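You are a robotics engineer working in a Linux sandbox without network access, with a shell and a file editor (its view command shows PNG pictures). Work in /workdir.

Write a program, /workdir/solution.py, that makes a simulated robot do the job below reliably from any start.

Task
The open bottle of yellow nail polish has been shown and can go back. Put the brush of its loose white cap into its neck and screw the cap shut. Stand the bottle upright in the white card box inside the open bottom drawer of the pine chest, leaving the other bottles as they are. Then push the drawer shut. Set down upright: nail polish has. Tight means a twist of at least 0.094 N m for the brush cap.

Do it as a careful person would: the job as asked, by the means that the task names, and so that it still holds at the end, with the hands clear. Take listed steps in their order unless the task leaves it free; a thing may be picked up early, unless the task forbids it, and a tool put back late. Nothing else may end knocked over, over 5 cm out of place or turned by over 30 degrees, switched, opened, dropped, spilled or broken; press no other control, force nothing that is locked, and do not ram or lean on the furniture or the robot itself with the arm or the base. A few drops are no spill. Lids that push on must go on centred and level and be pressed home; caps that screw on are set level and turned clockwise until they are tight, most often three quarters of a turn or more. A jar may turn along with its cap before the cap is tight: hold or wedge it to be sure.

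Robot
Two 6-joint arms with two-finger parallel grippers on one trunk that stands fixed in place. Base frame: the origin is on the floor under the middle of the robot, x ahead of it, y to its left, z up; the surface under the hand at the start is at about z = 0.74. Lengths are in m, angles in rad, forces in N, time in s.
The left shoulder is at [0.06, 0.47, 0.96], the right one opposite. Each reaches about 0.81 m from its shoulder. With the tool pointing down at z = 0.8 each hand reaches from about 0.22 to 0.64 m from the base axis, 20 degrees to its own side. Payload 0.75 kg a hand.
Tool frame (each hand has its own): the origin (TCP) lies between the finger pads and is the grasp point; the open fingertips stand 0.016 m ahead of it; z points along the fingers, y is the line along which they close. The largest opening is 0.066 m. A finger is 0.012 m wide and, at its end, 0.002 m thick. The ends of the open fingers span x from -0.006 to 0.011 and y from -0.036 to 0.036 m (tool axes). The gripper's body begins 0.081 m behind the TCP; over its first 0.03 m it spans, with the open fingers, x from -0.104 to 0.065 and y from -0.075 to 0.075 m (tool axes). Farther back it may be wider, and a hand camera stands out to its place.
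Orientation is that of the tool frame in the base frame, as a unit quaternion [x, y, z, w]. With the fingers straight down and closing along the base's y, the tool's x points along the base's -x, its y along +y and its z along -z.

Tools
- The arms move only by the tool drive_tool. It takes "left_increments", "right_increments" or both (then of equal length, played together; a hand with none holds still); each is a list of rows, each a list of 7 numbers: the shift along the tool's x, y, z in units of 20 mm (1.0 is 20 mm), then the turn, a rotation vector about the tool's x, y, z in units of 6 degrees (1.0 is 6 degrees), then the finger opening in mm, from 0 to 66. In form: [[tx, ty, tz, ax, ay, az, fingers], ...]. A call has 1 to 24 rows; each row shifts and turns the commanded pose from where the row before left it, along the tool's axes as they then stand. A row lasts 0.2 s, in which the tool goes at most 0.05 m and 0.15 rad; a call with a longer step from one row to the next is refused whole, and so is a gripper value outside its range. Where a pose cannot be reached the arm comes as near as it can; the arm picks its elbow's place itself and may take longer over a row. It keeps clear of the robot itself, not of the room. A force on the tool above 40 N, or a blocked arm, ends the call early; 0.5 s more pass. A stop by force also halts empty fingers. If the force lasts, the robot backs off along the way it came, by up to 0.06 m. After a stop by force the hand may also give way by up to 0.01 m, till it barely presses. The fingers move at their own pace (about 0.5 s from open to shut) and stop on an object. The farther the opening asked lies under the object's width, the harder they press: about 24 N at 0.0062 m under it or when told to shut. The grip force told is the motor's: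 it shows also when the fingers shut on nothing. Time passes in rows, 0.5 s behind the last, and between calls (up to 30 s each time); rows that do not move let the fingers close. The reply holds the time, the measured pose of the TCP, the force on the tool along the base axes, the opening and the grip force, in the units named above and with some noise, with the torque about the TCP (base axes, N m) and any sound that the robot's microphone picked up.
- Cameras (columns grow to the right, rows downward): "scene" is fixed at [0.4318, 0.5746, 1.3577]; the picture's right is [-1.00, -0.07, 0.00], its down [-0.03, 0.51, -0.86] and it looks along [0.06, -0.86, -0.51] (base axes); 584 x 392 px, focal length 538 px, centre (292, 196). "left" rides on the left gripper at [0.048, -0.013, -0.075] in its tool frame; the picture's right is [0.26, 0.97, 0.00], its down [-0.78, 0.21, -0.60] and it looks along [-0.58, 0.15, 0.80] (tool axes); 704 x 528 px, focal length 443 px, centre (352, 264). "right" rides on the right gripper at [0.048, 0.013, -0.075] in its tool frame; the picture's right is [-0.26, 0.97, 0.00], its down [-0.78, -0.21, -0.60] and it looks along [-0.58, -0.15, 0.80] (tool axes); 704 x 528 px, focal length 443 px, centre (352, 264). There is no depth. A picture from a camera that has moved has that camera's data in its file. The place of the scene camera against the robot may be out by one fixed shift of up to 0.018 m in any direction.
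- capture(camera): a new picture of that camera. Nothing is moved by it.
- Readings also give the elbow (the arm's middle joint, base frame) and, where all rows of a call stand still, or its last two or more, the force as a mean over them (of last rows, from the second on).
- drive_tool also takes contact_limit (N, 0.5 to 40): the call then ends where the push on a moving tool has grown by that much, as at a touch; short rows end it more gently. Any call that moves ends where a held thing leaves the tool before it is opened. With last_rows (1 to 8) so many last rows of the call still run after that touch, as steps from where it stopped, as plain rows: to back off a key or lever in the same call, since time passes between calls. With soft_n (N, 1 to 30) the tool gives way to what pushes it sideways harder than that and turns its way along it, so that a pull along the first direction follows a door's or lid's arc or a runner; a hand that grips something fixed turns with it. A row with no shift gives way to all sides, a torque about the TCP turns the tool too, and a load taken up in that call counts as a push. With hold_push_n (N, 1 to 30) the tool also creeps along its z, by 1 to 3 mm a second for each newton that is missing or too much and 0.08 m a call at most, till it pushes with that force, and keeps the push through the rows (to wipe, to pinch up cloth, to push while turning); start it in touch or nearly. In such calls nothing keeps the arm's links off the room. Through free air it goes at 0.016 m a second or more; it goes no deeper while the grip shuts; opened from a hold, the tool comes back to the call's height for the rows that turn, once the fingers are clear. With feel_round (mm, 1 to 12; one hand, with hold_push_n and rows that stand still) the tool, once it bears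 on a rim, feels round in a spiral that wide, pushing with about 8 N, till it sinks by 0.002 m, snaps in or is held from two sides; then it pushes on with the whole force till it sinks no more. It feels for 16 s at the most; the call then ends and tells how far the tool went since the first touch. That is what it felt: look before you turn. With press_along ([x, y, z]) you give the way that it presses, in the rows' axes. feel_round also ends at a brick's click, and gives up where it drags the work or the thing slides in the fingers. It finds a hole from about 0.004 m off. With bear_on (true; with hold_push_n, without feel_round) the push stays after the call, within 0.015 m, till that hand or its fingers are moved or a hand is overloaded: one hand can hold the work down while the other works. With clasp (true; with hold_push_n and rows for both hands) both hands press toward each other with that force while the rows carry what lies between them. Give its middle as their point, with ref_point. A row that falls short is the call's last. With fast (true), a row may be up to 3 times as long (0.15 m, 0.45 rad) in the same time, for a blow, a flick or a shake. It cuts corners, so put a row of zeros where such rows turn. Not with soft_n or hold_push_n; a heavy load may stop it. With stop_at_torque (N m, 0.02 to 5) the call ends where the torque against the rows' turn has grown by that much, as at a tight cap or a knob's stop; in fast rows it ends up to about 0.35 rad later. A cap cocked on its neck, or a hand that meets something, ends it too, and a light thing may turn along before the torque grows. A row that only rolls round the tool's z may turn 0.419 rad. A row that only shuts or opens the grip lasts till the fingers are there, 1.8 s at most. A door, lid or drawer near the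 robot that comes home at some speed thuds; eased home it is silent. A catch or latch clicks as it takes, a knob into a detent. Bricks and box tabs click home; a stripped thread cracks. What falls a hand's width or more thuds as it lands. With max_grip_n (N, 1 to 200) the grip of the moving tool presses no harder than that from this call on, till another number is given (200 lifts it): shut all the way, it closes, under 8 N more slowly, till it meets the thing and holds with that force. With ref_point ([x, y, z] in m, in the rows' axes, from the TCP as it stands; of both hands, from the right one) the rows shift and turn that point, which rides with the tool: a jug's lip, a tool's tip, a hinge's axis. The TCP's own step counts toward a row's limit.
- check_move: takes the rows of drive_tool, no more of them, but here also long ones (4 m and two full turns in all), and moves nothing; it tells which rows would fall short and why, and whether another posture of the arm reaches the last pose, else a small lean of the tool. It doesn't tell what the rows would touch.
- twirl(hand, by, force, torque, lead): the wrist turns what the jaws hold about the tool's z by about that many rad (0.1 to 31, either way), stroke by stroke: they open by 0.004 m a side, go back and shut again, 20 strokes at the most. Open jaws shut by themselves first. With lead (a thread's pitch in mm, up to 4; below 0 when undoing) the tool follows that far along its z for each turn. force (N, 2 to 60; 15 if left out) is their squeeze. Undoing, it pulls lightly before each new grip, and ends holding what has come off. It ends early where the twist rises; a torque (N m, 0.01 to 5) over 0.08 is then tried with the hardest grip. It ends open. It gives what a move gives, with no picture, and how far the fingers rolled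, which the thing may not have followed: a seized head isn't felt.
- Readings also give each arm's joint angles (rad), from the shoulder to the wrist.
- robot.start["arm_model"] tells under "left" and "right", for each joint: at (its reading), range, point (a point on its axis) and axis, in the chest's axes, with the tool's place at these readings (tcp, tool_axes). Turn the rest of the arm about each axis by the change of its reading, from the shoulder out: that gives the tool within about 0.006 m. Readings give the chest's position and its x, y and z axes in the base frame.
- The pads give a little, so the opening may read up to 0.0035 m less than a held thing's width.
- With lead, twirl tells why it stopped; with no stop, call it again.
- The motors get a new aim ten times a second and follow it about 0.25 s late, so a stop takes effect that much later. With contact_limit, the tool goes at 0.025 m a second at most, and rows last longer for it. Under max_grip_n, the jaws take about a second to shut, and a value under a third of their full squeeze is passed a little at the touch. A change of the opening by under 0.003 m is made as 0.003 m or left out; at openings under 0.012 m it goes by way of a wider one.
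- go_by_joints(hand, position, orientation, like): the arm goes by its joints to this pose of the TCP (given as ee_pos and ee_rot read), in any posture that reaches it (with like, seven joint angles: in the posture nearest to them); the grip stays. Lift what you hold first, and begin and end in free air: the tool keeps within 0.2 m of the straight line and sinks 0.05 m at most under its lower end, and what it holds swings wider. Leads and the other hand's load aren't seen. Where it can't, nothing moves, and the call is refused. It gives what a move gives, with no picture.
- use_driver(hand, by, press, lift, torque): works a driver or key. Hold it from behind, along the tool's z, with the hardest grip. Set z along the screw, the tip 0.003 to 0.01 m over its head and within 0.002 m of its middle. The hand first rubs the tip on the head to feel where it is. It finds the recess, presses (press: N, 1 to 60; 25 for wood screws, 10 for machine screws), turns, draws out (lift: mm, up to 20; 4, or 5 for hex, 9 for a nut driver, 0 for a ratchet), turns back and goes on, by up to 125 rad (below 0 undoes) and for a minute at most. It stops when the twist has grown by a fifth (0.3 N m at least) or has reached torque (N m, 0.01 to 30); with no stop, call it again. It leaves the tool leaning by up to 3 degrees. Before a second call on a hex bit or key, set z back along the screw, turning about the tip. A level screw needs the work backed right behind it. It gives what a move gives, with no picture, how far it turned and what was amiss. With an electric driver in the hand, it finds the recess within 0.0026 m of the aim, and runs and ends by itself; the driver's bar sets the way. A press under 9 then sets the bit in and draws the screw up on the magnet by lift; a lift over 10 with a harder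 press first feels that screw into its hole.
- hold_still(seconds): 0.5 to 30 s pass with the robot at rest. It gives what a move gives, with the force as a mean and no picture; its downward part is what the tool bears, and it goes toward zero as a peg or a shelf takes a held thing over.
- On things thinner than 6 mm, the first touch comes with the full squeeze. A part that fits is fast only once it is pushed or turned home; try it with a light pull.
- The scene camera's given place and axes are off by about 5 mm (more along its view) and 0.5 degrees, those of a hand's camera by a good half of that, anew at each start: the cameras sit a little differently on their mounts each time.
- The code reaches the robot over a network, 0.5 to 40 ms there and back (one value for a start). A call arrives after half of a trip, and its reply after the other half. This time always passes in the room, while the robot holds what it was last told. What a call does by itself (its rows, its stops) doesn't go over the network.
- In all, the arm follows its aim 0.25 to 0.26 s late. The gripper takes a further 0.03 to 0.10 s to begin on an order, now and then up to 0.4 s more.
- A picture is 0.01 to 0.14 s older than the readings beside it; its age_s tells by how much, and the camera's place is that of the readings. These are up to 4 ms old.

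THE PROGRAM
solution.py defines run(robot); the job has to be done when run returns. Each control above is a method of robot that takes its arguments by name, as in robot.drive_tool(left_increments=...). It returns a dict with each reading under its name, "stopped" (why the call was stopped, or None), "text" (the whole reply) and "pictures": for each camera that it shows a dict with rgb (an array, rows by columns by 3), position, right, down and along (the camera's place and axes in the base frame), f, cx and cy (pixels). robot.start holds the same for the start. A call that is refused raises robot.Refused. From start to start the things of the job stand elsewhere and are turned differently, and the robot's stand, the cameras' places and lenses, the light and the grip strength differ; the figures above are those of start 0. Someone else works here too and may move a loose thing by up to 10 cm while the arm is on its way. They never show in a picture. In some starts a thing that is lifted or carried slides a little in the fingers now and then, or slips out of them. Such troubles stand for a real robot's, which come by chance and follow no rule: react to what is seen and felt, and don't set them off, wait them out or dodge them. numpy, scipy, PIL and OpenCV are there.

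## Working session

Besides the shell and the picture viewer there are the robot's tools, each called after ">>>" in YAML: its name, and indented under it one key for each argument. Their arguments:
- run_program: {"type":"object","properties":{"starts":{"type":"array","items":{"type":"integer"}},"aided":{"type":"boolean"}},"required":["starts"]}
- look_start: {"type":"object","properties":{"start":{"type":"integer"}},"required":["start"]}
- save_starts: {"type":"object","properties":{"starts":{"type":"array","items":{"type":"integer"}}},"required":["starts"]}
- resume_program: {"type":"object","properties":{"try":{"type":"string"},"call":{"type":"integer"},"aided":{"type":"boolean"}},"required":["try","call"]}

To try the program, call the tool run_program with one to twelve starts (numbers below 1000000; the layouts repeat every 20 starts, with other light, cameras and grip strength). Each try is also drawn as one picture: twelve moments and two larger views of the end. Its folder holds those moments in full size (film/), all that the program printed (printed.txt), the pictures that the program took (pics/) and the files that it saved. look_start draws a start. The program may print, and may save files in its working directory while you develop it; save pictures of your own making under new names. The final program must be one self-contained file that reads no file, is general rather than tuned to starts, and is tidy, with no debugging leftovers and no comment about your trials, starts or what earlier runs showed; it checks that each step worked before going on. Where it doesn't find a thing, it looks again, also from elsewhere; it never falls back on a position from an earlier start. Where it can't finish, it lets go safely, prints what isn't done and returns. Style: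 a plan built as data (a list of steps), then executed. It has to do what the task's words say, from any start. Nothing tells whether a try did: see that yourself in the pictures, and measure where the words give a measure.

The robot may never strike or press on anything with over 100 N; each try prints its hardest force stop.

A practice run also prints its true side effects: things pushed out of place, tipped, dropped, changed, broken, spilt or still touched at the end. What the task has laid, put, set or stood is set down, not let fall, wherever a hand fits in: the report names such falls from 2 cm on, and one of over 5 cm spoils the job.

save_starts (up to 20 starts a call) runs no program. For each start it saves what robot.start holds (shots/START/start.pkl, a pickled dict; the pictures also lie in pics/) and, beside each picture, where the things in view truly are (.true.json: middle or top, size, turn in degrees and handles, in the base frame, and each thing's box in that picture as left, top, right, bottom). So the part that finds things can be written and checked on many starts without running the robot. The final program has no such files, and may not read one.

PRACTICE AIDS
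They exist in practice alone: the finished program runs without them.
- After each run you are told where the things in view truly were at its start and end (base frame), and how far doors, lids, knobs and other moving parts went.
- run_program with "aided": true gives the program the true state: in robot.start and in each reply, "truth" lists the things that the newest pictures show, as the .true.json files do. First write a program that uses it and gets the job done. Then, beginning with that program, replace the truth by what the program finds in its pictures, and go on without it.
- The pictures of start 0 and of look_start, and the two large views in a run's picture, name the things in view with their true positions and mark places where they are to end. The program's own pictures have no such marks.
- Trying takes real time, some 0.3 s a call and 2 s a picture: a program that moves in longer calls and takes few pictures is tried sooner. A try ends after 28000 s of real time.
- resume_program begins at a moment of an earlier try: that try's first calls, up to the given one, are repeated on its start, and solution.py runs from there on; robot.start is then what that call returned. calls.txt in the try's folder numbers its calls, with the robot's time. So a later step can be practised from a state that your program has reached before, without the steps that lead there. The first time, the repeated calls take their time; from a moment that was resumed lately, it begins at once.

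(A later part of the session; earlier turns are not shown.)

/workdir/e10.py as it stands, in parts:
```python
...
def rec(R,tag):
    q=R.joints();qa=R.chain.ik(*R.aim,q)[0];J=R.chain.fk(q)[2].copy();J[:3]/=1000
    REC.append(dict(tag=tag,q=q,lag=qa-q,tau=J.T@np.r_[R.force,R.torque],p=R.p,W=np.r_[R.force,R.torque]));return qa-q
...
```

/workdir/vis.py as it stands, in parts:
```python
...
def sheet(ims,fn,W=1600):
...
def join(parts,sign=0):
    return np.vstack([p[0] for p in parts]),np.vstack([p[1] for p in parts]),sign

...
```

>>> run_program:
  starts: [7,2]
  aided: true

```text
start 7: the program ran to its end; ended at 98 s after 67 calls; force stops 0; side effects: none; picture: runs/014_start7/film.png
truly, at the start (base frame, m): nail polish bottle middle [0.277, -0.081, 0.765], turned 40.0 degrees; white card box top [0.535, -0.202, 0.802], turned -93.0 degrees; bottom drawer middle [0.643, -0.248, 0.831], slid to 0.253 (shut 0.0, open 0.27); brush cap middle [0.33, 0.0, 0.769], turned -90.0 degrees; brush cap middle [0.517, -0.279, 0.84], turned -94.0 degrees; swatch plate middle [0.45, 0.04, 0.745], turned -90.0 degrees; brush cap middle [0.545, -0.271, 0.84], turned -94.0 degrees; brush cap middle [0.545, -0.362, 0.836], turned -60.0 degrees; nail polish bottle middle [0.517, -0.279, 0.827], turned -94.0 degrees; brush cap middle [0.552, -0.125, 0.84], turned -94.0 degrees; nail polish bottle middle [0.545, -0.271, 0.827], turned -94.0 degrees; brush cap middle [0.592, -0.266, 0.843], turned -98.0 degrees; brush cap middle [0.581, -0.319, 0.833], turned -120.0 degrees; buffing block middle [0.53, 0.04, 0.752], turned -86.0 degrees; brush cap middle [0.589, -0.294, 0.833], turned -50.0 degrees; brush cap middle [0.605, -0.239, 0.843], turned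 -90.0 degrees
truly, at the end (base frame, m): nail polish bottle middle [0.277, -0.081, 0.765], turned 40.0 degrees; white card box top [0.535, -0.202, 0.802], turned -93.0 degrees; bottom drawer middle [0.643, -0.248, 0.831], slid to 0.253 (shut 0.0, open 0.27); brush cap middle [0.517, -0.279, 0.84], turned -94.0 degrees; brush cap middle [0.545, -0.271, 0.84], turned -94.0 degrees; brush cap middle [0.552, -0.125, 0.84], turned -94.0 degrees; nail polish bottle middle [0.517, -0.279, 0.827], turned -94.0 degrees; card box middle [0.535, -0.202, 0.818], turned -93.0 degrees; brush cap middle [0.595, -0.211, 0.843], turned -80.0 degrees; brush cap middle [0.592, -0.266, 0.843], turned -98.0 degrees; nail polish bottle middle [0.545, -0.271, 0.827], turned -94.0 degrees; brush cap middle [0.601, -0.153, 0.843], turned -105.0 degrees; brush cap middle [0.605, -0.239, 0.843], turned -90.0 degrees; brush cap middle [0.611, -0.182, 0.843], turned -85.0 degrees; nail polish bottle middle [0.552, -0.125, 0.827], turned -94.0 degrees; brush cap middle [0.589, -0.294, 0.833], turned -50.0 degrees
truly, parts that move: bottom drawer slides from 0 (shut) to 270 (open) mm: 253 at the start, 253 to 253 on the way, 253 at the end
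  0.6] [-0.1 -1.1 -0.6] d [ -2.  10.   8.   7. -22.   0.] lag [-4.3  3.1 12.4 15.5 -9.3 -4.4]
glide [ 0.1  1.1 -9.4] err [-0.7 -0.1  0.1] [-0.3 -0.3  0. ] d [ -2.  11.  15.   8. -28.  -1.] lag [ -4.5   5.3   8.6  15.3  -6.1 -10.7]
glide [ 0.3  0.3 30. ] err [-1.   1.2 -0.5] [-0.6  1.1 -0.3] d [ -3. -23. -65.   6.  89.  -6.] lag [ -4.2 -32.7  -6.3  12.9   2.9  -7. ]
glide [ 1.6 -2.   2.8] err [-1.   2.7  0.9] [-0.7  2.1  1. ] d [ -7. -23.  23.   3. -32.  -7.] lag [ -4.  -26.4   7.5   2.5  -3.1  -6.2]
glide [  0.7  -2.1 -11. ] err [ 0.4 -0.4  0. ] [ 0.9 -0.7  0. ] d [ -1.   3.  32.  -8. -29.  -1.] lag [-3.5 11.6  4.2 -2.  -0.1 -5.8]
glide [ -0.9   0.7 -10. ] err [-0.2  0.1 -1.2] [ 0.1 -0.3 -1.1] d [  0.   4.  28.   5. -28.  -0.] lag [-2.4  9.6  1.1  5.7  2.7 -5.8]
glide [-0.1  0.3 -8.9] err [0.5 0.7 2.5] [1.  0.7 2.5] d [ -1.   4.  24.   3. -28.  -1.] lag [-1.2  7.5 13.8  2.9 -8.2 -4.3]
glide [ -1.   -0.7 -12.5] err [ 0.8 -0.4  0.3] [ 1.3 -0.5 -0.3] d [  0.   3.  37.  -0. -38.   0.] lag [-0.1  7.  13.   0.5 -6.8 -3.5]
glide [-1.3  0.5 -4.7] err [-0.3 -0.5 -1.8] [ 0.  -0.8 -1.6] d [  1.   1.  14.   4. -13.   0.] lag [-0.8  9.   3.7  2.2  1.8 -3.9]
glide [ 0.   0.8 -3.4] err [ 0.1 -0.7  0.2] [ 0.5 -1.1  0.4] d [ 1.  5.  5.  1. -8.  1.] lag [-1.  11.6  0.7  3.6  5.  -4.5]
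glide [-0.5  1.1 -3.4] err [ 0.  -0.3  2.8] [ 0.3 -0.7  2.9] d [ 1.  6.  2.  4. -4.  0.] lag [-0.5 12.4  4.4  0.7  0.3 -3.6]
glide [-0.3  0.7 -5.9] err [ 0.4 -0.7  1.8] [ 1.2 -0.8  1.7] d [  1.   6.  10.   3. -14.   0.] lag [-0.7  9.9  4.6  2.6  0.  -4.3]
glide [-1.2  0.8  8.3] err [ 1.7 -0.4  0.3] [ 2.4 -0.6  0.3] d [  1.  -4. -22.   5.  30.  -0.] lag [ -1.1 -26.   -9.6   6.3   7.5  -5.3]
glide [-2.4  0.6  9.7] err [ 0.4 -0.3  1.6] [ 0.9 -0.6  1.7] d [  0.  -4. -26.   9.  39.   1.] lag [ -1.3 -22.9  -9.    2.2   6.3  -4.8]
glide [-0.9  0.6  8.3] err [ 0.9 -0.9 -1.1] [ 1.2 -1.4 -1. ] d [  1.  -1. -26.   4.  32.   0.] lag [ -1.6 -24.3 -12.2   7.6  10.3  -5.6]
glide [-1.2  1.4 31. ] err [ 1.4 -1.4  0.6] [ 2.3 -1.3  0.5] d [  0.  -5. -96.   8. 102.  -0.] lag [ -1.3 -24.   -9.1  10.4   8.   -4.7]
glide [ -2.3   1.3 -10.5] err [ 0.4 -0.6 -0.5] [-0.1 -1.  -0.3] d [  0.  -2.  38.  11. -35.   0.] lag [ -2.7 -21.4  -1.5   7.3   7.3  -6.3]
glide [ 0.1  1.  -9.7] err [-0.8 -0.3  2.4] [-0.8 -0.3  2.4] d [ -1.   5.  25.   6. -30.  -1.] lag [-1.8 13.4  1.9  4.1  0.6 -5.6]
glide [ 0.8  0.3 27.6] err [-0.1 -1.5 -1. ] [-0.5 -1.7 -0.7] d [  0.   2. -95.  -2.  94.   0.] lag [ -2.8  10.5 -15.    4.8   8.8  -6. ]

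start 2: the program ran to its end; ended at 99 s after 67 calls; force stops 0; side effects: none; picture: runs/014_start2/film.png
truly, at the start (base frame, m): nail polish bottle middle [0.275, 0.09, 0.765], turned 34.0 degrees; white card box top [0.485, -0.152, 0.802], turned -93.0 degrees; bottom drawer middle [0.593, -0.198, 0.831], slid to 0.253 (shut 0.0, open 0.27); brush cap middle [0.28, 0.05, 0.769], turned -90.0 degrees; brush cap middle [0.467, -0.229, 0.84], turned -94.0 degrees; brush cap middle [0.495, -0.221, 0.84], turned -94.0 degrees; nail polish bottle middle [0.467, -0.229, 0.827], turned -94.0 degrees; brush cap middle [0.502, -0.075, 0.84], turned -94.0 degrees; brush cap middle [0.495, -0.312, 0.836], turned -60.0 degrees; nail polish bottle middle [0.495, -0.221, 0.827], turned -94.0 degrees; brush cap middle [0.542, -0.216, 0.843], turned -98.0 degrees; card box middle [0.485, -0.152, 0.818], turned -93.0 degrees; brush cap middle [0.545, -0.161, 0.843], turned -80.0 degrees; brush cap middle [0.555, -0.189, 0.843], turned -90.0 degrees; brush cap middle [0.539, -0.244, 0.833], turned -50.0 degrees; brush cap middle [0.531, -0.269, 0.833], turned -120.0 degrees
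truly, at the end (base frame, m): nail polish bottle middle [0.275, 0.09, 0.765], turned 34.0 degrees; white card box top [0.485, -0.152, 0.802], turned -93.0 degrees; bottom drawer middle [0.593, -0.198, 0.831], slid to 0.253 (shut 0.0, open 0.27); brush cap middle [0.467, -0.229, 0.84], turned -94.0 degrees; brush cap middle [0.495, -0.221, 0.84], turned -94.0 degrees; brush cap middle [0.542, -0.216, 0.843], turned -98.0 degrees; nail polish bottle middle [0.467, -0.229, 0.827], turned -94.0 degrees; brush cap middle [0.545, -0.161, 0.843], turned -80.0 degrees; brush cap middle [0.495, -0.312, 0.836], turned -60.0 degrees; brush cap middle [0.555, -0.189, 0.843], turned -90.0 degrees; nail polish bottle middle [0.495, -0.221, 0.827], turned -94.0 degrees; brush cap middle [0.539, -0.244, 0.833], turned -50.0 degrees; brush cap middle [0.531, -0.269, 0.833], turned -120.0 degrees; brush cap middle [0.502, -0.075, 0.84], turned -94.0 degrees; card box middle [0.485, -0.152, 0.818], turned -93.0 degrees; brush cap middle [0.561, -0.132, 0.843], turned -85.0 degrees
truly, parts that move: bottom drawer slides from 0 (shut) to 270 (open) mm: 253 at the start, 253 to 253 on the way, 253 at the end
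1 -1.1 -0.3] [ 0.1 -1.8 -0.3] d [  1.   2.  18.  -0. -28.   1.] lag [ 0.7  5.1 10.7 -1.7 -9.5  0.2]
glide [-0.1  1.8 -9.7] err [ 0.3 -1.1  1.5] [ 0.4 -1.4  0. ] d [  1.   8.  21.   3. -38.   2.] lag [ 0.1 10.7  7.   3.9 -8.1 -1.2]
glide [-0.4  1.4 30. ] err [ 0.2 -1.6 -0.3] [ 0.5 -1.7 -0.1] d [  0. -20. -70.   5.  93.   1.] lag [ -1.1 -28.3 -13.    7.6   2.7  -0.7]
glide [ 0.8 -1.2  4.3] err [0.3 0.5 0. ] [0.5 0.4 0.1] d [ -2. -24.  20.  -2. -28.  -2.] lag [ -2.7 -26.4   4.5  -4.8  -3.3  -2.1]
glide [ -0.5  -0.4 -10.1] err [0.3 0.5 0.1] [-0.7  0.6  0.3] d [ -0.   2.  31.   1. -28.  -0.] lag [ 0.3 10.4  2.2 -4.7  1.7 -0.7]
glide [  0.7  -0.6 -10.3] err [0.5 0.2 1.9] [0.1 0.3 2.1] d [  1.   3.  29.  -7. -32.   2.] lag [ 3.1  8.  10.2 -8.9 -5.8  0.5]
glide [ -0.1  -0.3 -12.1] err [ 0.  -1.   0.2] [-0.1 -1.1  0. ] d [  3.   2.  37.  -8. -40.   4.] lag [ 4.2  7.1 10.2 -8.2 -9.9  1.7]
glide [  0.1   1.1 -10. ] err [ 0.6 -0.9 -0.3] [ 0.5 -0.8 -0.3] d [  4.   4.  28.  -4. -37.   4.] lag [ 4.1 10.3  4.3 -9.  -1.8 -0.6]
glide [-0.5  0.8 -4.7] err [ 1.  -1.2  0.8] [ 0.1 -1.3  0.9] d [  4.   5.   8.  -5. -10.   5.] lag [ 4.  12.6  1.  -6.5  3.2 -1. ]
glide [-0.1  1.3 -5.9] err [ 0.9 -1.3  2.3] [ 0.4 -0.6  2.2] d [  4.   8.   9.  -3. -14.   2.] lag [ 3.2 11.2  4.6 -4.2 -1.7 -1.3]
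glide [-0.4  0.6 -5.2] err [ 0.7 -0.2  0.9] [0.6 0.2 1. ] d [  3.   6.   9.  -2. -11.   1.] lag [ 3.4  9.   8.6 -7.8 -4.7 -0.4]
glide [-0.6 -0.2 -4. ] err [-0.1 -1.1 -0.8] [-0.5 -1.3 -0.7] d [  4.   1.  12.  -7. -13.   3.] lag [ 4.4 -7.8  3.4 -9.1 -2.4  5.2]
glide [ 0.5  1.3 10.7] err [ 1.3 -0.8  1. ] [ 1.6 -0.9  1.2] d [  5.  -4. -30.  -7.  32.   8.] lag [  5.3 -27.8  -8.8 -10.7  -0.5   5.7]
glide [-1.6  0.9  8.8] err [ 2.7 -0.9 -0.9] [ 3.2 -1.4 -0.7] d [  5.  -6. -21.  -2.  28.   9.] lag [  4.3 -30.9  -7.   -5.7   3.7   5.7]
glide [-3.2  1.4 10.7] err [ 0.7 -0.2 -1.6] [ 0.2 -0.1 -0.6] d [  7.  -8. -24.  -0.  35.  11.] lag [  2.6 -29.5  -8.8  -3.7   5.2   4.7]
glide [-0.2  0.1 30.6] err [ 0.  -1.  -0.7] [ 0.  -1.2 -0.4] d [  4.  -8. -91.  -7.  96.   8.] lag [  3.9 -26.4 -14.1  -7.    7.9   0.7]
glide [ 0.   1.2 -9.6] err [1.1 0.1 1.5] [ 1.  -0.1  1.6] d [  5.   3.  28.  -6. -31.   1.] lag [ 3.   9.4  9.5 -6.  -3.4  0.7]
glide [ -1.    0.1 -11.6] err [-0.2 -0.8 -0.4] [-0.2 -0.9 -0.4] d [  2.   2.  35.  -2. -34.   3.] lag [  6.3   9.1   7.  -11.6  -5.4   3.3]
glide [ 0.2  0.9 30.4] err [ 0.  -0.1  1.7] [-0.3  0.4  1.9] d [   5.   -0. -101.   -8.  100.    4.] lag [ 3.6 -7.9 -8.1 -7.9  2.8  2.2]
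```

```bash
cd /workdir && cat > a10.py <<'E'
import pickle,numpy as np
np.set_printoptions(precision=2,suppress=True,linewidth=200)
for run in('014_start7','014_start2'):
    R=pickle.load(open(f'runs/{run}/rec.pkl','rb'))
    for part in(R[:32],R[32:]):
        lag=np.array([r['lag'] for r in part]);tau=np.array([r['tau'] for r in part])
        out=[]
        for j in range(6):
            A=np.c_[lag[:,j],np.ones(len(lag))];x=np.linalg.lstsq(A,tau[:,j],rcond=None)[0];out.append('%.1f %+.2f (%.2f)'%(*x,np.std(A@x-tau[:,j])))
        print(run,' | '.join(out))
E
python a10.py; head -18 runs/014_start7/printed.txt;  head -18 runs/014_start2/printed.txt
```

```text
014_start7 -53.1 -0.19 (0.31) | -143.5 -1.53 (1.03) | -240.8 +0.42 (1.56) | -11.7 +0.09 (0.12) | 22.0 -0.18 (0.99) | -5.9 -0.03 (0.02)
014_start7 20.7 +0.05 (0.24) | -103.5 -0.36 (1.21) | -248.9 -0.58 (1.72) | -20.2 +0.08 (0.13) | 13.0 -0.33 (1.13) | -4.7 -0.02 (0.03)
014_start2 14.6 -0.05 (0.22) | -157.1 -0.99 (1.22) | -127.7 -0.06 (2.80) | -28.9 +0.08 (0.10) | -119.1 -0.61 (1.21) | -3.3 -0.01 (0.03)
014_start2 -41.9 +0.12 (0.28) | -151.9 -0.64 (1.18) | -316.7 -0.22 (2.07) | -1.9 +0.02 (0.12) | 27.9 -0.04 (1.19) | -0.8 +0.01 (0.03)
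glide [-1.4  2.8 -9.8] err [0.8 0.5 1.5] [1.9 0.  1.3] d [  2.  10.  16.   8. -32.   5.] lag [  0.2   1.2  16.9  11.9 -11.3  -2.3]
glide [ -1.9   0.  -11.3] err [ 0.6 -0.2 -0.3] [ 1.7 -0.7 -0.3] d [ -3.   6.  29.  15. -36. -10.] lag [-4.6  1.4 13.9 13.7 -7.9 -7.4]
glide [-1.7  0.7 -9.7] err [-0.9  0.   1.5] [ 0.1 -0.4  0.7] d [ -2.  11.  15.  15. -23.  -2.] lag [ -4.5   5.3  13.   12.8 -10.   -8. ]
glide [ -0.1   0.4 -10.7] err [-0.6 -0.1 -1.4] [ 0.5 -1.4 -2.4] d [ -3.  13.  16.   9. -28.  -4.] lag [-1.3  3.7  9.1  7.5 -5.1 -2.8]
glide [-0.5  1.4 -7.6] err [ 0.5 -0.5  1. ] [ 1.  -1.   0.6] d [  1.  10.   9.   4. -22.   4.] lag [ -0.5   4.   13.6  12.9 -12.3  -3.4]
glide [-1.   1.  -5.6] err [-0.9  0.3 -1.1] [ 0.1 -0.1 -1.1] d [ -2.   6.  10.  12. -19.  -8.] lag [-1.5  6.   5.2  3.9 -0.9 -4.3]
glide [-0.1  0.1 -3.9] err [ 0.4 -0.7 -0.5] [ 1.7 -1.1 -0.6] d [-1.  8.  0.  5. -3. -3.] lag [-2.8  4.   2.  12.3 -6.3 -5.9]
glide [-1.7  1.1 -2.4] err [1.  0.6 0.2] [ 2.   0.  -0.1] d [ -0.   1.   6.  12. -10.  -1.] lag [-2.   3.9  9.  12.9 -0.9 -5.8]
glide [-2.   0.  -2.9] err [-0.1  0.   0.8] [ 1.  -0.7  1. ] d [-2.  2.  7. 13. -6. -2.] lag [-2.4  6.2  8.2 12.5 -2.3 -1.8]
glide [-1.   0.7  9. ] err [-1.5 -0.5 -5.2] [-0.4 -0.9 -5. ] d [ -0. -11. -13.   8.  23.   1.] lag [ -1.3 -30.5  -6.4   8.8   4.3  -2.3]
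glide [ 0.4  0.9 15. ] err [-0.2 -0.2 -3.7] [ 0.5 -0.4 -3.6] d [ -2. -22. -15.   4.  26.  -1.] lag [ -2.4 -34.2   4.   11.6  -7.4  -2. ]
glide [-0.5  0.4 13.6] err [-0.9 -1.  -2.5] [-0.4 -1.1 -2.5] d [ -1. -24.  -8.   6.  18.   1.] lag [ -1.5 -32.6  -3.6  11.   -3.1  -1.9]
glide [ 0.4  1.1 32.5] err [-1.2 -1.4 -2.9] [-0.7 -1.6 -2.7] d [ -1. -30. -62.   3.  87.   0.] lag [ -2.3 -31.5  -9.5  13.7   1.6  -3.1]
glide [ 0.7  1.6 -7.3] err [-0.5 -0.1  0.6] [-0.1 -1.1 -0.6] d [ -2.  10.   8.   7. -22.   0.] lag [-4.3  3.1 12.4 15.5 -9.3 -4.4]
glide [ 0.1  1.1 -9.4] err [-0.7 -0.1  0.1] [-0.3 -0.3  0. ] d [ -2.  11.  15.   8. -28.  -1.] lag [ -4.5   5.3   8.6  15.3  -6.1 -10.7]
glide [ 0.3  0.3 30. ] err [-1.   1.2 -0.5] [-0.6  1.1 -0.3] d [ -3. -23. -65.   6.  89.  -6.] lag [ -4.2 -32.7  -6.3  12.9   2.9  -7. ]
glide [ 1.6 -2.   2.8] err [-1.   2.7  0.9] [-0.7  2.1  1. ] d [ -7. -23.  23.   3. -32.  -7.] lag [ -4.  -26.4   7.5   2.5  -3.1  -6.2]
glide [  0.7  -2.1 -11. ] err [ 0.4 -0.4  0. ] [ 0.9 -0.7  0. ] d [ -1.   3.  32.  -8. -29.  -1.] lag [-3.5 11.6  4.2 -2.  -0.1 -5.8]
glide [  0.7   3.9 -11.8] err [0.3 1.1 3. ] [0.7 0.9 2.9] d [  2.  17.  13.   2. -37.  -3.] lag [ 0.1  9.6 11.6  7.8 -8.9 -7.7]
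glide [ -0.7  -0.9 -12.9] err [-0.2  0.4  0.7] [0.5 0.2 1.8] d [ -1.  10.  27.   4. -33.   4.] lag [ -2.4   7.7  14.    2.7 -12.4  -0.6]
glide [ -0.5  -0.2 -11.8] err [ 0.6  0.  -0.7] [ 1.1  0.1 -1.4] d [ -0.   9.  25.   3. -35.  -5.] lag [-0.5  7.  12.1  5.1 -8.5 -4.2]
glide [-1.1 -0.1 -8.6] err [-0.1 -0.9 -0.6] [ 0.2 -1.5 -0.9] d [ -0.   9.  15.   5. -21.   4.] lag [ 1.1 12.9  0.7  0.1  1.9  3.5]
glide [-0.2  1.5 -9.1] err [ 0.4 -1.7 -1. ] [ 0.9 -1.6 -1. ] d [  1.  15.   6.   2. -20.   1.] lag [  3.2   6.5   8.6   0.8 -12.9   0.2]
glide [-0.9  1.6 -4. ] err [2.2 1.  2.5] [2.6 0.9 2.5] d [  2.   3.  10.   2. -20.   2.] lag [  2.3   8.7  11.7   4.5 -11.3   0.9]
glide [-2.6 -0.9 -7.5] err [2.5 1.9 2. ] [3.2 1.  2.9] d [  2.   7.  15.   3. -15.   3.] lag [ 1.6  7.  12.9  5.3 -9.3 -0.1]
glide [-3.2 -1.  -5.9] err [ 0.7 -0.4  0.9] [ 1.1 -0.6  0.7] d [  2.   4.  15.   8. -12.   1.] lag [ 1.3 10.8  7.4  3.7 -6.6 -3. ]
glide [-1.1  0.6 -3.7] err [2.1 1.2 2.7] [ 2.1 -0.3  2.8] d [ 1.  8. -0.  5. -3. -1.] lag [ 0.2 12.8  0.8  6.9  0.5 -3.2]
glide [-2.1  0.3  7.2] err [ 0.7  0.1 -2.5] [ 1.1 -0.2 -2.4] d [  1.  -5. -16.   9.  31.  -1.] lag [ -0.1 -23.2  -5.7   4.    3.9  -4.3]
glide [-1.1  0.2 12.4] err [-0.2 -0.4 -5.6] [ 0.6 -0.5 -6.1] d [  1. -18. -14.   4.  29.  -3.] lag [ -0.8 -33.3   1.2   3.7  -4.5   0.6]
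glide [-0.6  0.5 16.1] err [-0.5 -1.7 -8.3] [ 0.3 -2.3 -8.1] d [  1. -28.  -9.   2.  22.   8.] lag [ -0.7 -31.   -7.2   5.5   2.4  -2.4]
glide [-0.3  2.3 38.1] err [-0.5 -0.4 -3.7] [ 0.  -0.6 -3.5] d [  0. -41. -64.   6.  90.  -2.] lag [ -0.4 -33.6  -6.9   1.4   1.1  -0.2]
glide [ 0.   0.6 -6.5] err [ 0.1 -1.1 -0.3] [ 0.1 -1.8 -0.3] d [  1.   2.  18.  -0. -28.   1.] lag [ 0.7  5.1 10.7 -1.7 -9.5  0.2]
glide [-0.1  1.8 -9.7] err [ 0.3 -1.1  1.5] [ 0.4 -1.4  0. ] d [  1.   8.  21.   3. -38.   2.] lag [ 0.1 10.7  7.   3.9 -8.1 -1.2]
glide [-0.4  1.4 30. ] err [ 0.2 -1.6 -0.3] [ 0.5 -1.7 -0.1] d [  0. -20. -70.   5.  93.   1.] lag [ -1.1 -28.3 -13.    7.6   2.7  -0.7]
glide [ 0.8 -1.2  4.3] err [0.3 0.5 0. ] [0.5 0.4 0.1] d [ -2. -24.  20.  -2. -28.  -2.] lag [ -2.7 -26.4   4.5  -4.8  -3.3  -2.1]
glide [ -0.5  -0.4 -10.1] err [0.3 0.5 0.1] [-0.7  0.6  0.3] d [ -0.   2.  31.   1. -28.  -0.] lag [ 0.3 10.4  2.2 -4.7  1.7 -0.7]
```

```bash
cd /workdir
python - <<'E'
import pickle
from vis import *
ims=[]
for run,tag in(('011_start7','b0'),('011_start7','b1'),('010_start8','b0'),('010_start8','b1')):
    e=[e for e in pickle.load(open(f'runs/{run}/log.pkl','rb')) if e['tag']==tag][0]
    im=e['pic']['rgb'].astype(float);y=np.minimum(im[...,0],im[...,1])-im[...,2]
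    c=np.array(ni.center_of_mass(y>50)).astype(int)
    ims.append(cv2.resize(e['pic']['rgb'][max(0,c[0]-70):c[0]+60,c[1]-60:c[1]+60],None,fx=6.5,fy=6.5,interpolation=cv2.INTER_CUBIC))
sheet(ims,'v/a.png')
E
```

```text
(no output)
```

View /workdir/v/a.png

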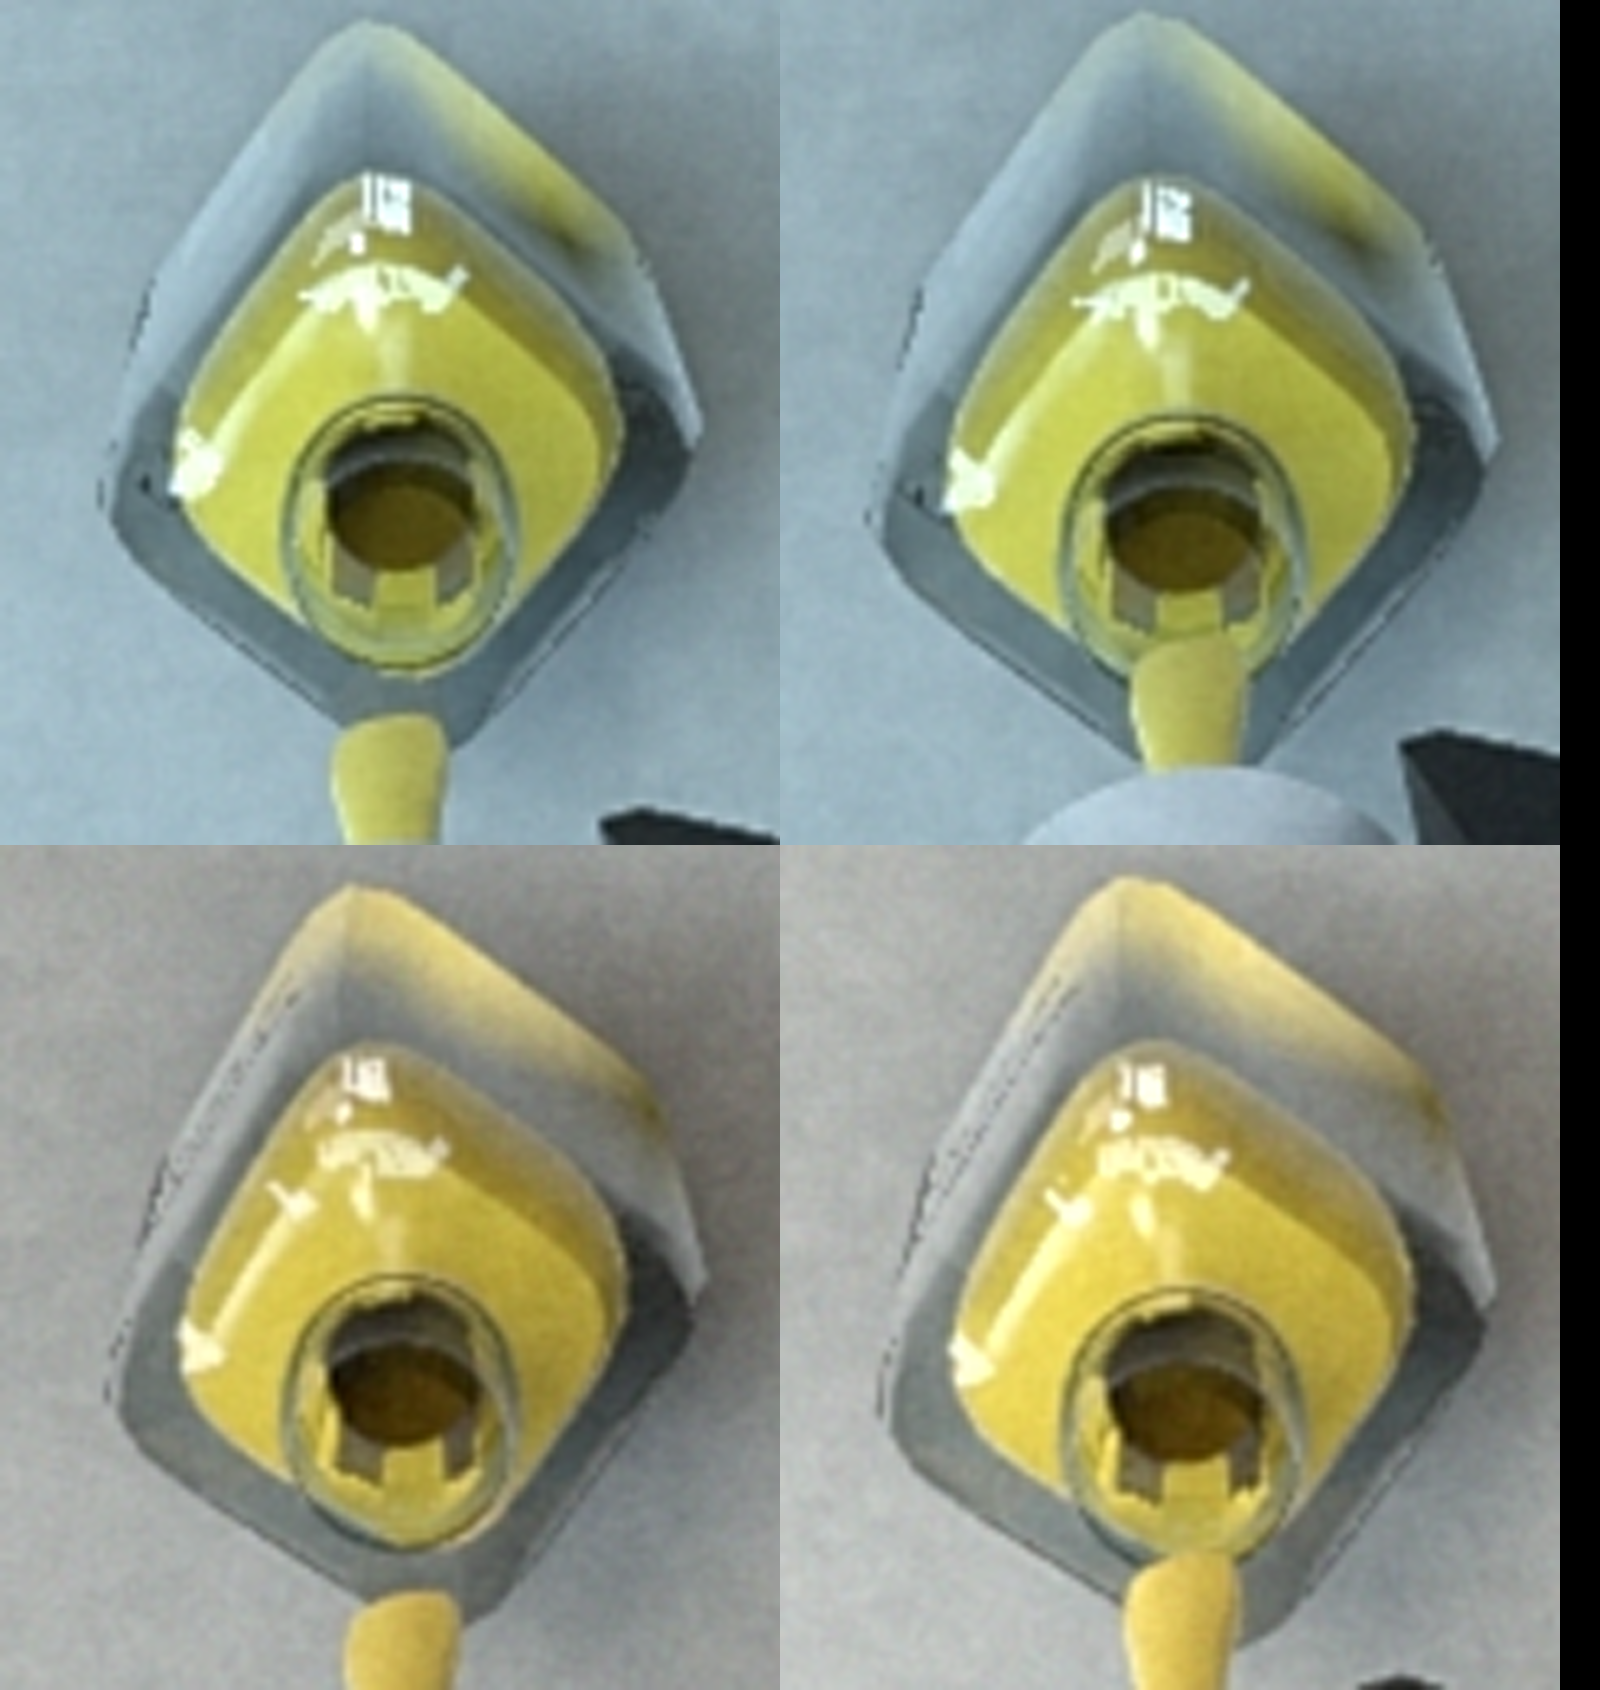

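```bash
cd /workdir && ls runs/005_start8 runs/005_start8/pics runs/003_start0/pics; cat runs/005_start8/solution.py | tail -40; python - <<'E'
import pickle
L=pickle.load(open('runs/005_start8/log.pkl','rb'));print(type(L),len(L));print([ (e.get('tag'),list(e)[:12]) for e in L][:3])
E
```

```text
runs/003_start0/pics:
000_left.json
000_left.png
000_right.json
000_right.png
000_scene.json
000_scene.png
003_right.json
003_right.png
009_right.json
009_right.png
011_right.json
011_right.png
013_right.json
013_right.png
015_right.json
015_right.png
018_right.json
018_right.png
020_right.json
020_right.png
022_right.json
022_right.png
024_right.json
024_right.png
027_right.json
027_right.png
029_right.json
029_right.png
030_scene.json
030_scene.png

runs/005_start8:
calls.txt
film
film.png
log.pkl
pics
printed.txt
solution.py

runs/005_start8/pics:
000_left.json
000_left.png
000_right.json
000_right.png
000_scene.json
000_scene.png
006_right.json
006_right.png
008_right.json
008_right.png
010_right.json
010_right.png
013_right.json
013_right.png
015_right.json
015_right.png
017_left.json
017_left.png
019_left.json
019_left.png
022_left.json
022_left.png
026_right.json
026_right.png
028_right.json
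028_right.png
030_right.json
030_right.png
034_right.json
034_right.png
036_right.json
036_right.png
038_right.json
038_right.png
041_scene.json
041_scene.png
            d=R.T@(p1-p0)/n
            out.append([*map(float,d/0.02),*map(float,np.degrees(rv/n)/6),float(g)])
            R=R@Rot.from_rotvec(rv/n).as_matrix()
        return out
    def go(s,h,p,R,g=None,tag='',base='cmd',step=0.03,still=0,**kw):
        if g is not None: s.grip[h]=g
        p0,R0=s.cmd[h] if base=='cmd' else s.pose(h)
        rows=s.rows(p0,R0,np.array(p,float),R,s.grip[h],step)+[[0,0,0,0,0,0,float(s.grip[h])]]*still
        for i in range(0,len(rows),24):
            rep=s.keep(s.r.drive_tool(**{h+'_increments':rows[i:i+24]},**kw),tag)
        s.cmd[h]=(np.array(p,float),R)
        pm,Rm=s.pose(h)
        print(tag,'t',rep['clock'],'err mm',(pm-p)*1000,'deg',np.degrees(Rot.from_matrix(Rm@R.T).as_rotvec()).round(2),'F',rep[h+'_ft_force'],'T',rep[h+'_torque'],'w',rep[h+'_grip_width'],rep[h+'_grasp_force'],rep['stopped'],list(rep.get('pictures',{})))
        return rep
    def cap(s,c,tag=''):
        return s.keep(s.r.capture(camera=c),tag)
    def save(s):
        pickle.dump(s.log,open('log.pkl','wb'))
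def tool(yaw,pitch):
    return Rot.from_euler('z',yaw).as_matrix()@Rot.from_euler('y',-pitch).as_matrix()@np.diag([-1.,1,-1])
def run(robot):
    g=Rig(robot)
    T=[o for o in robot.start['truth'] if 'foot_top_z' in o and o['foot_top_z'][0]<0.75]
    b=np.array([o for o in T if o['name']=='nail polish bottle'][0]['centre']);c=np.array([o for o in T if o['name']=='brush cap'][0]['centre'])
    try:
        g.go('left',[0.28,0.3,0.95],down(0.6),tag='leftaway')
        g.go('right',[0.28,-0.25,1.0],down(-0.3),tag='r')
        g.go('right',[0.28,-0.25,0.9],down(-1.2),tag='r')
        for w in (66,50,35,20,0):
            g.go('right',*g.cmd['right'],g=w,still=4,tag=f'w{w}');g.cap('right',f'fr{w}')
        for w in (66,35,0):
            g.go('left',*g.cmd['left'],g=w,still=4,tag=f'w{w}');g.cap('left',f'fl{w}')
        g.go('right',[0.3,-0.25,0.92],down(1.57),g=66,tag='r')
        for n,o in(('b',b),('c',c)):
            for k,(d,z,pt) in enumerate([(0.02,0.85,0.3),(0.03,0.81,0.6),(0.015,0.795,0.8)]):
                g.go('right',[o[0]-0.005,o[1]-d,z],tool(1.57,pt),tag=n,still=2);g.cap('right',f'{n}{k}')
            g.go('right',[o[0],o[1]-0.03,0.9],tool(1.57,0.3),tag=n)
        g.cap('scene','s')
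    finally:
        g.save()
<class 'list'> 35Traceback (most recent call last):
  File "<stdin>", line 2, in <module>
AttributeError: 'tuple' object has no attribute 'get'
```

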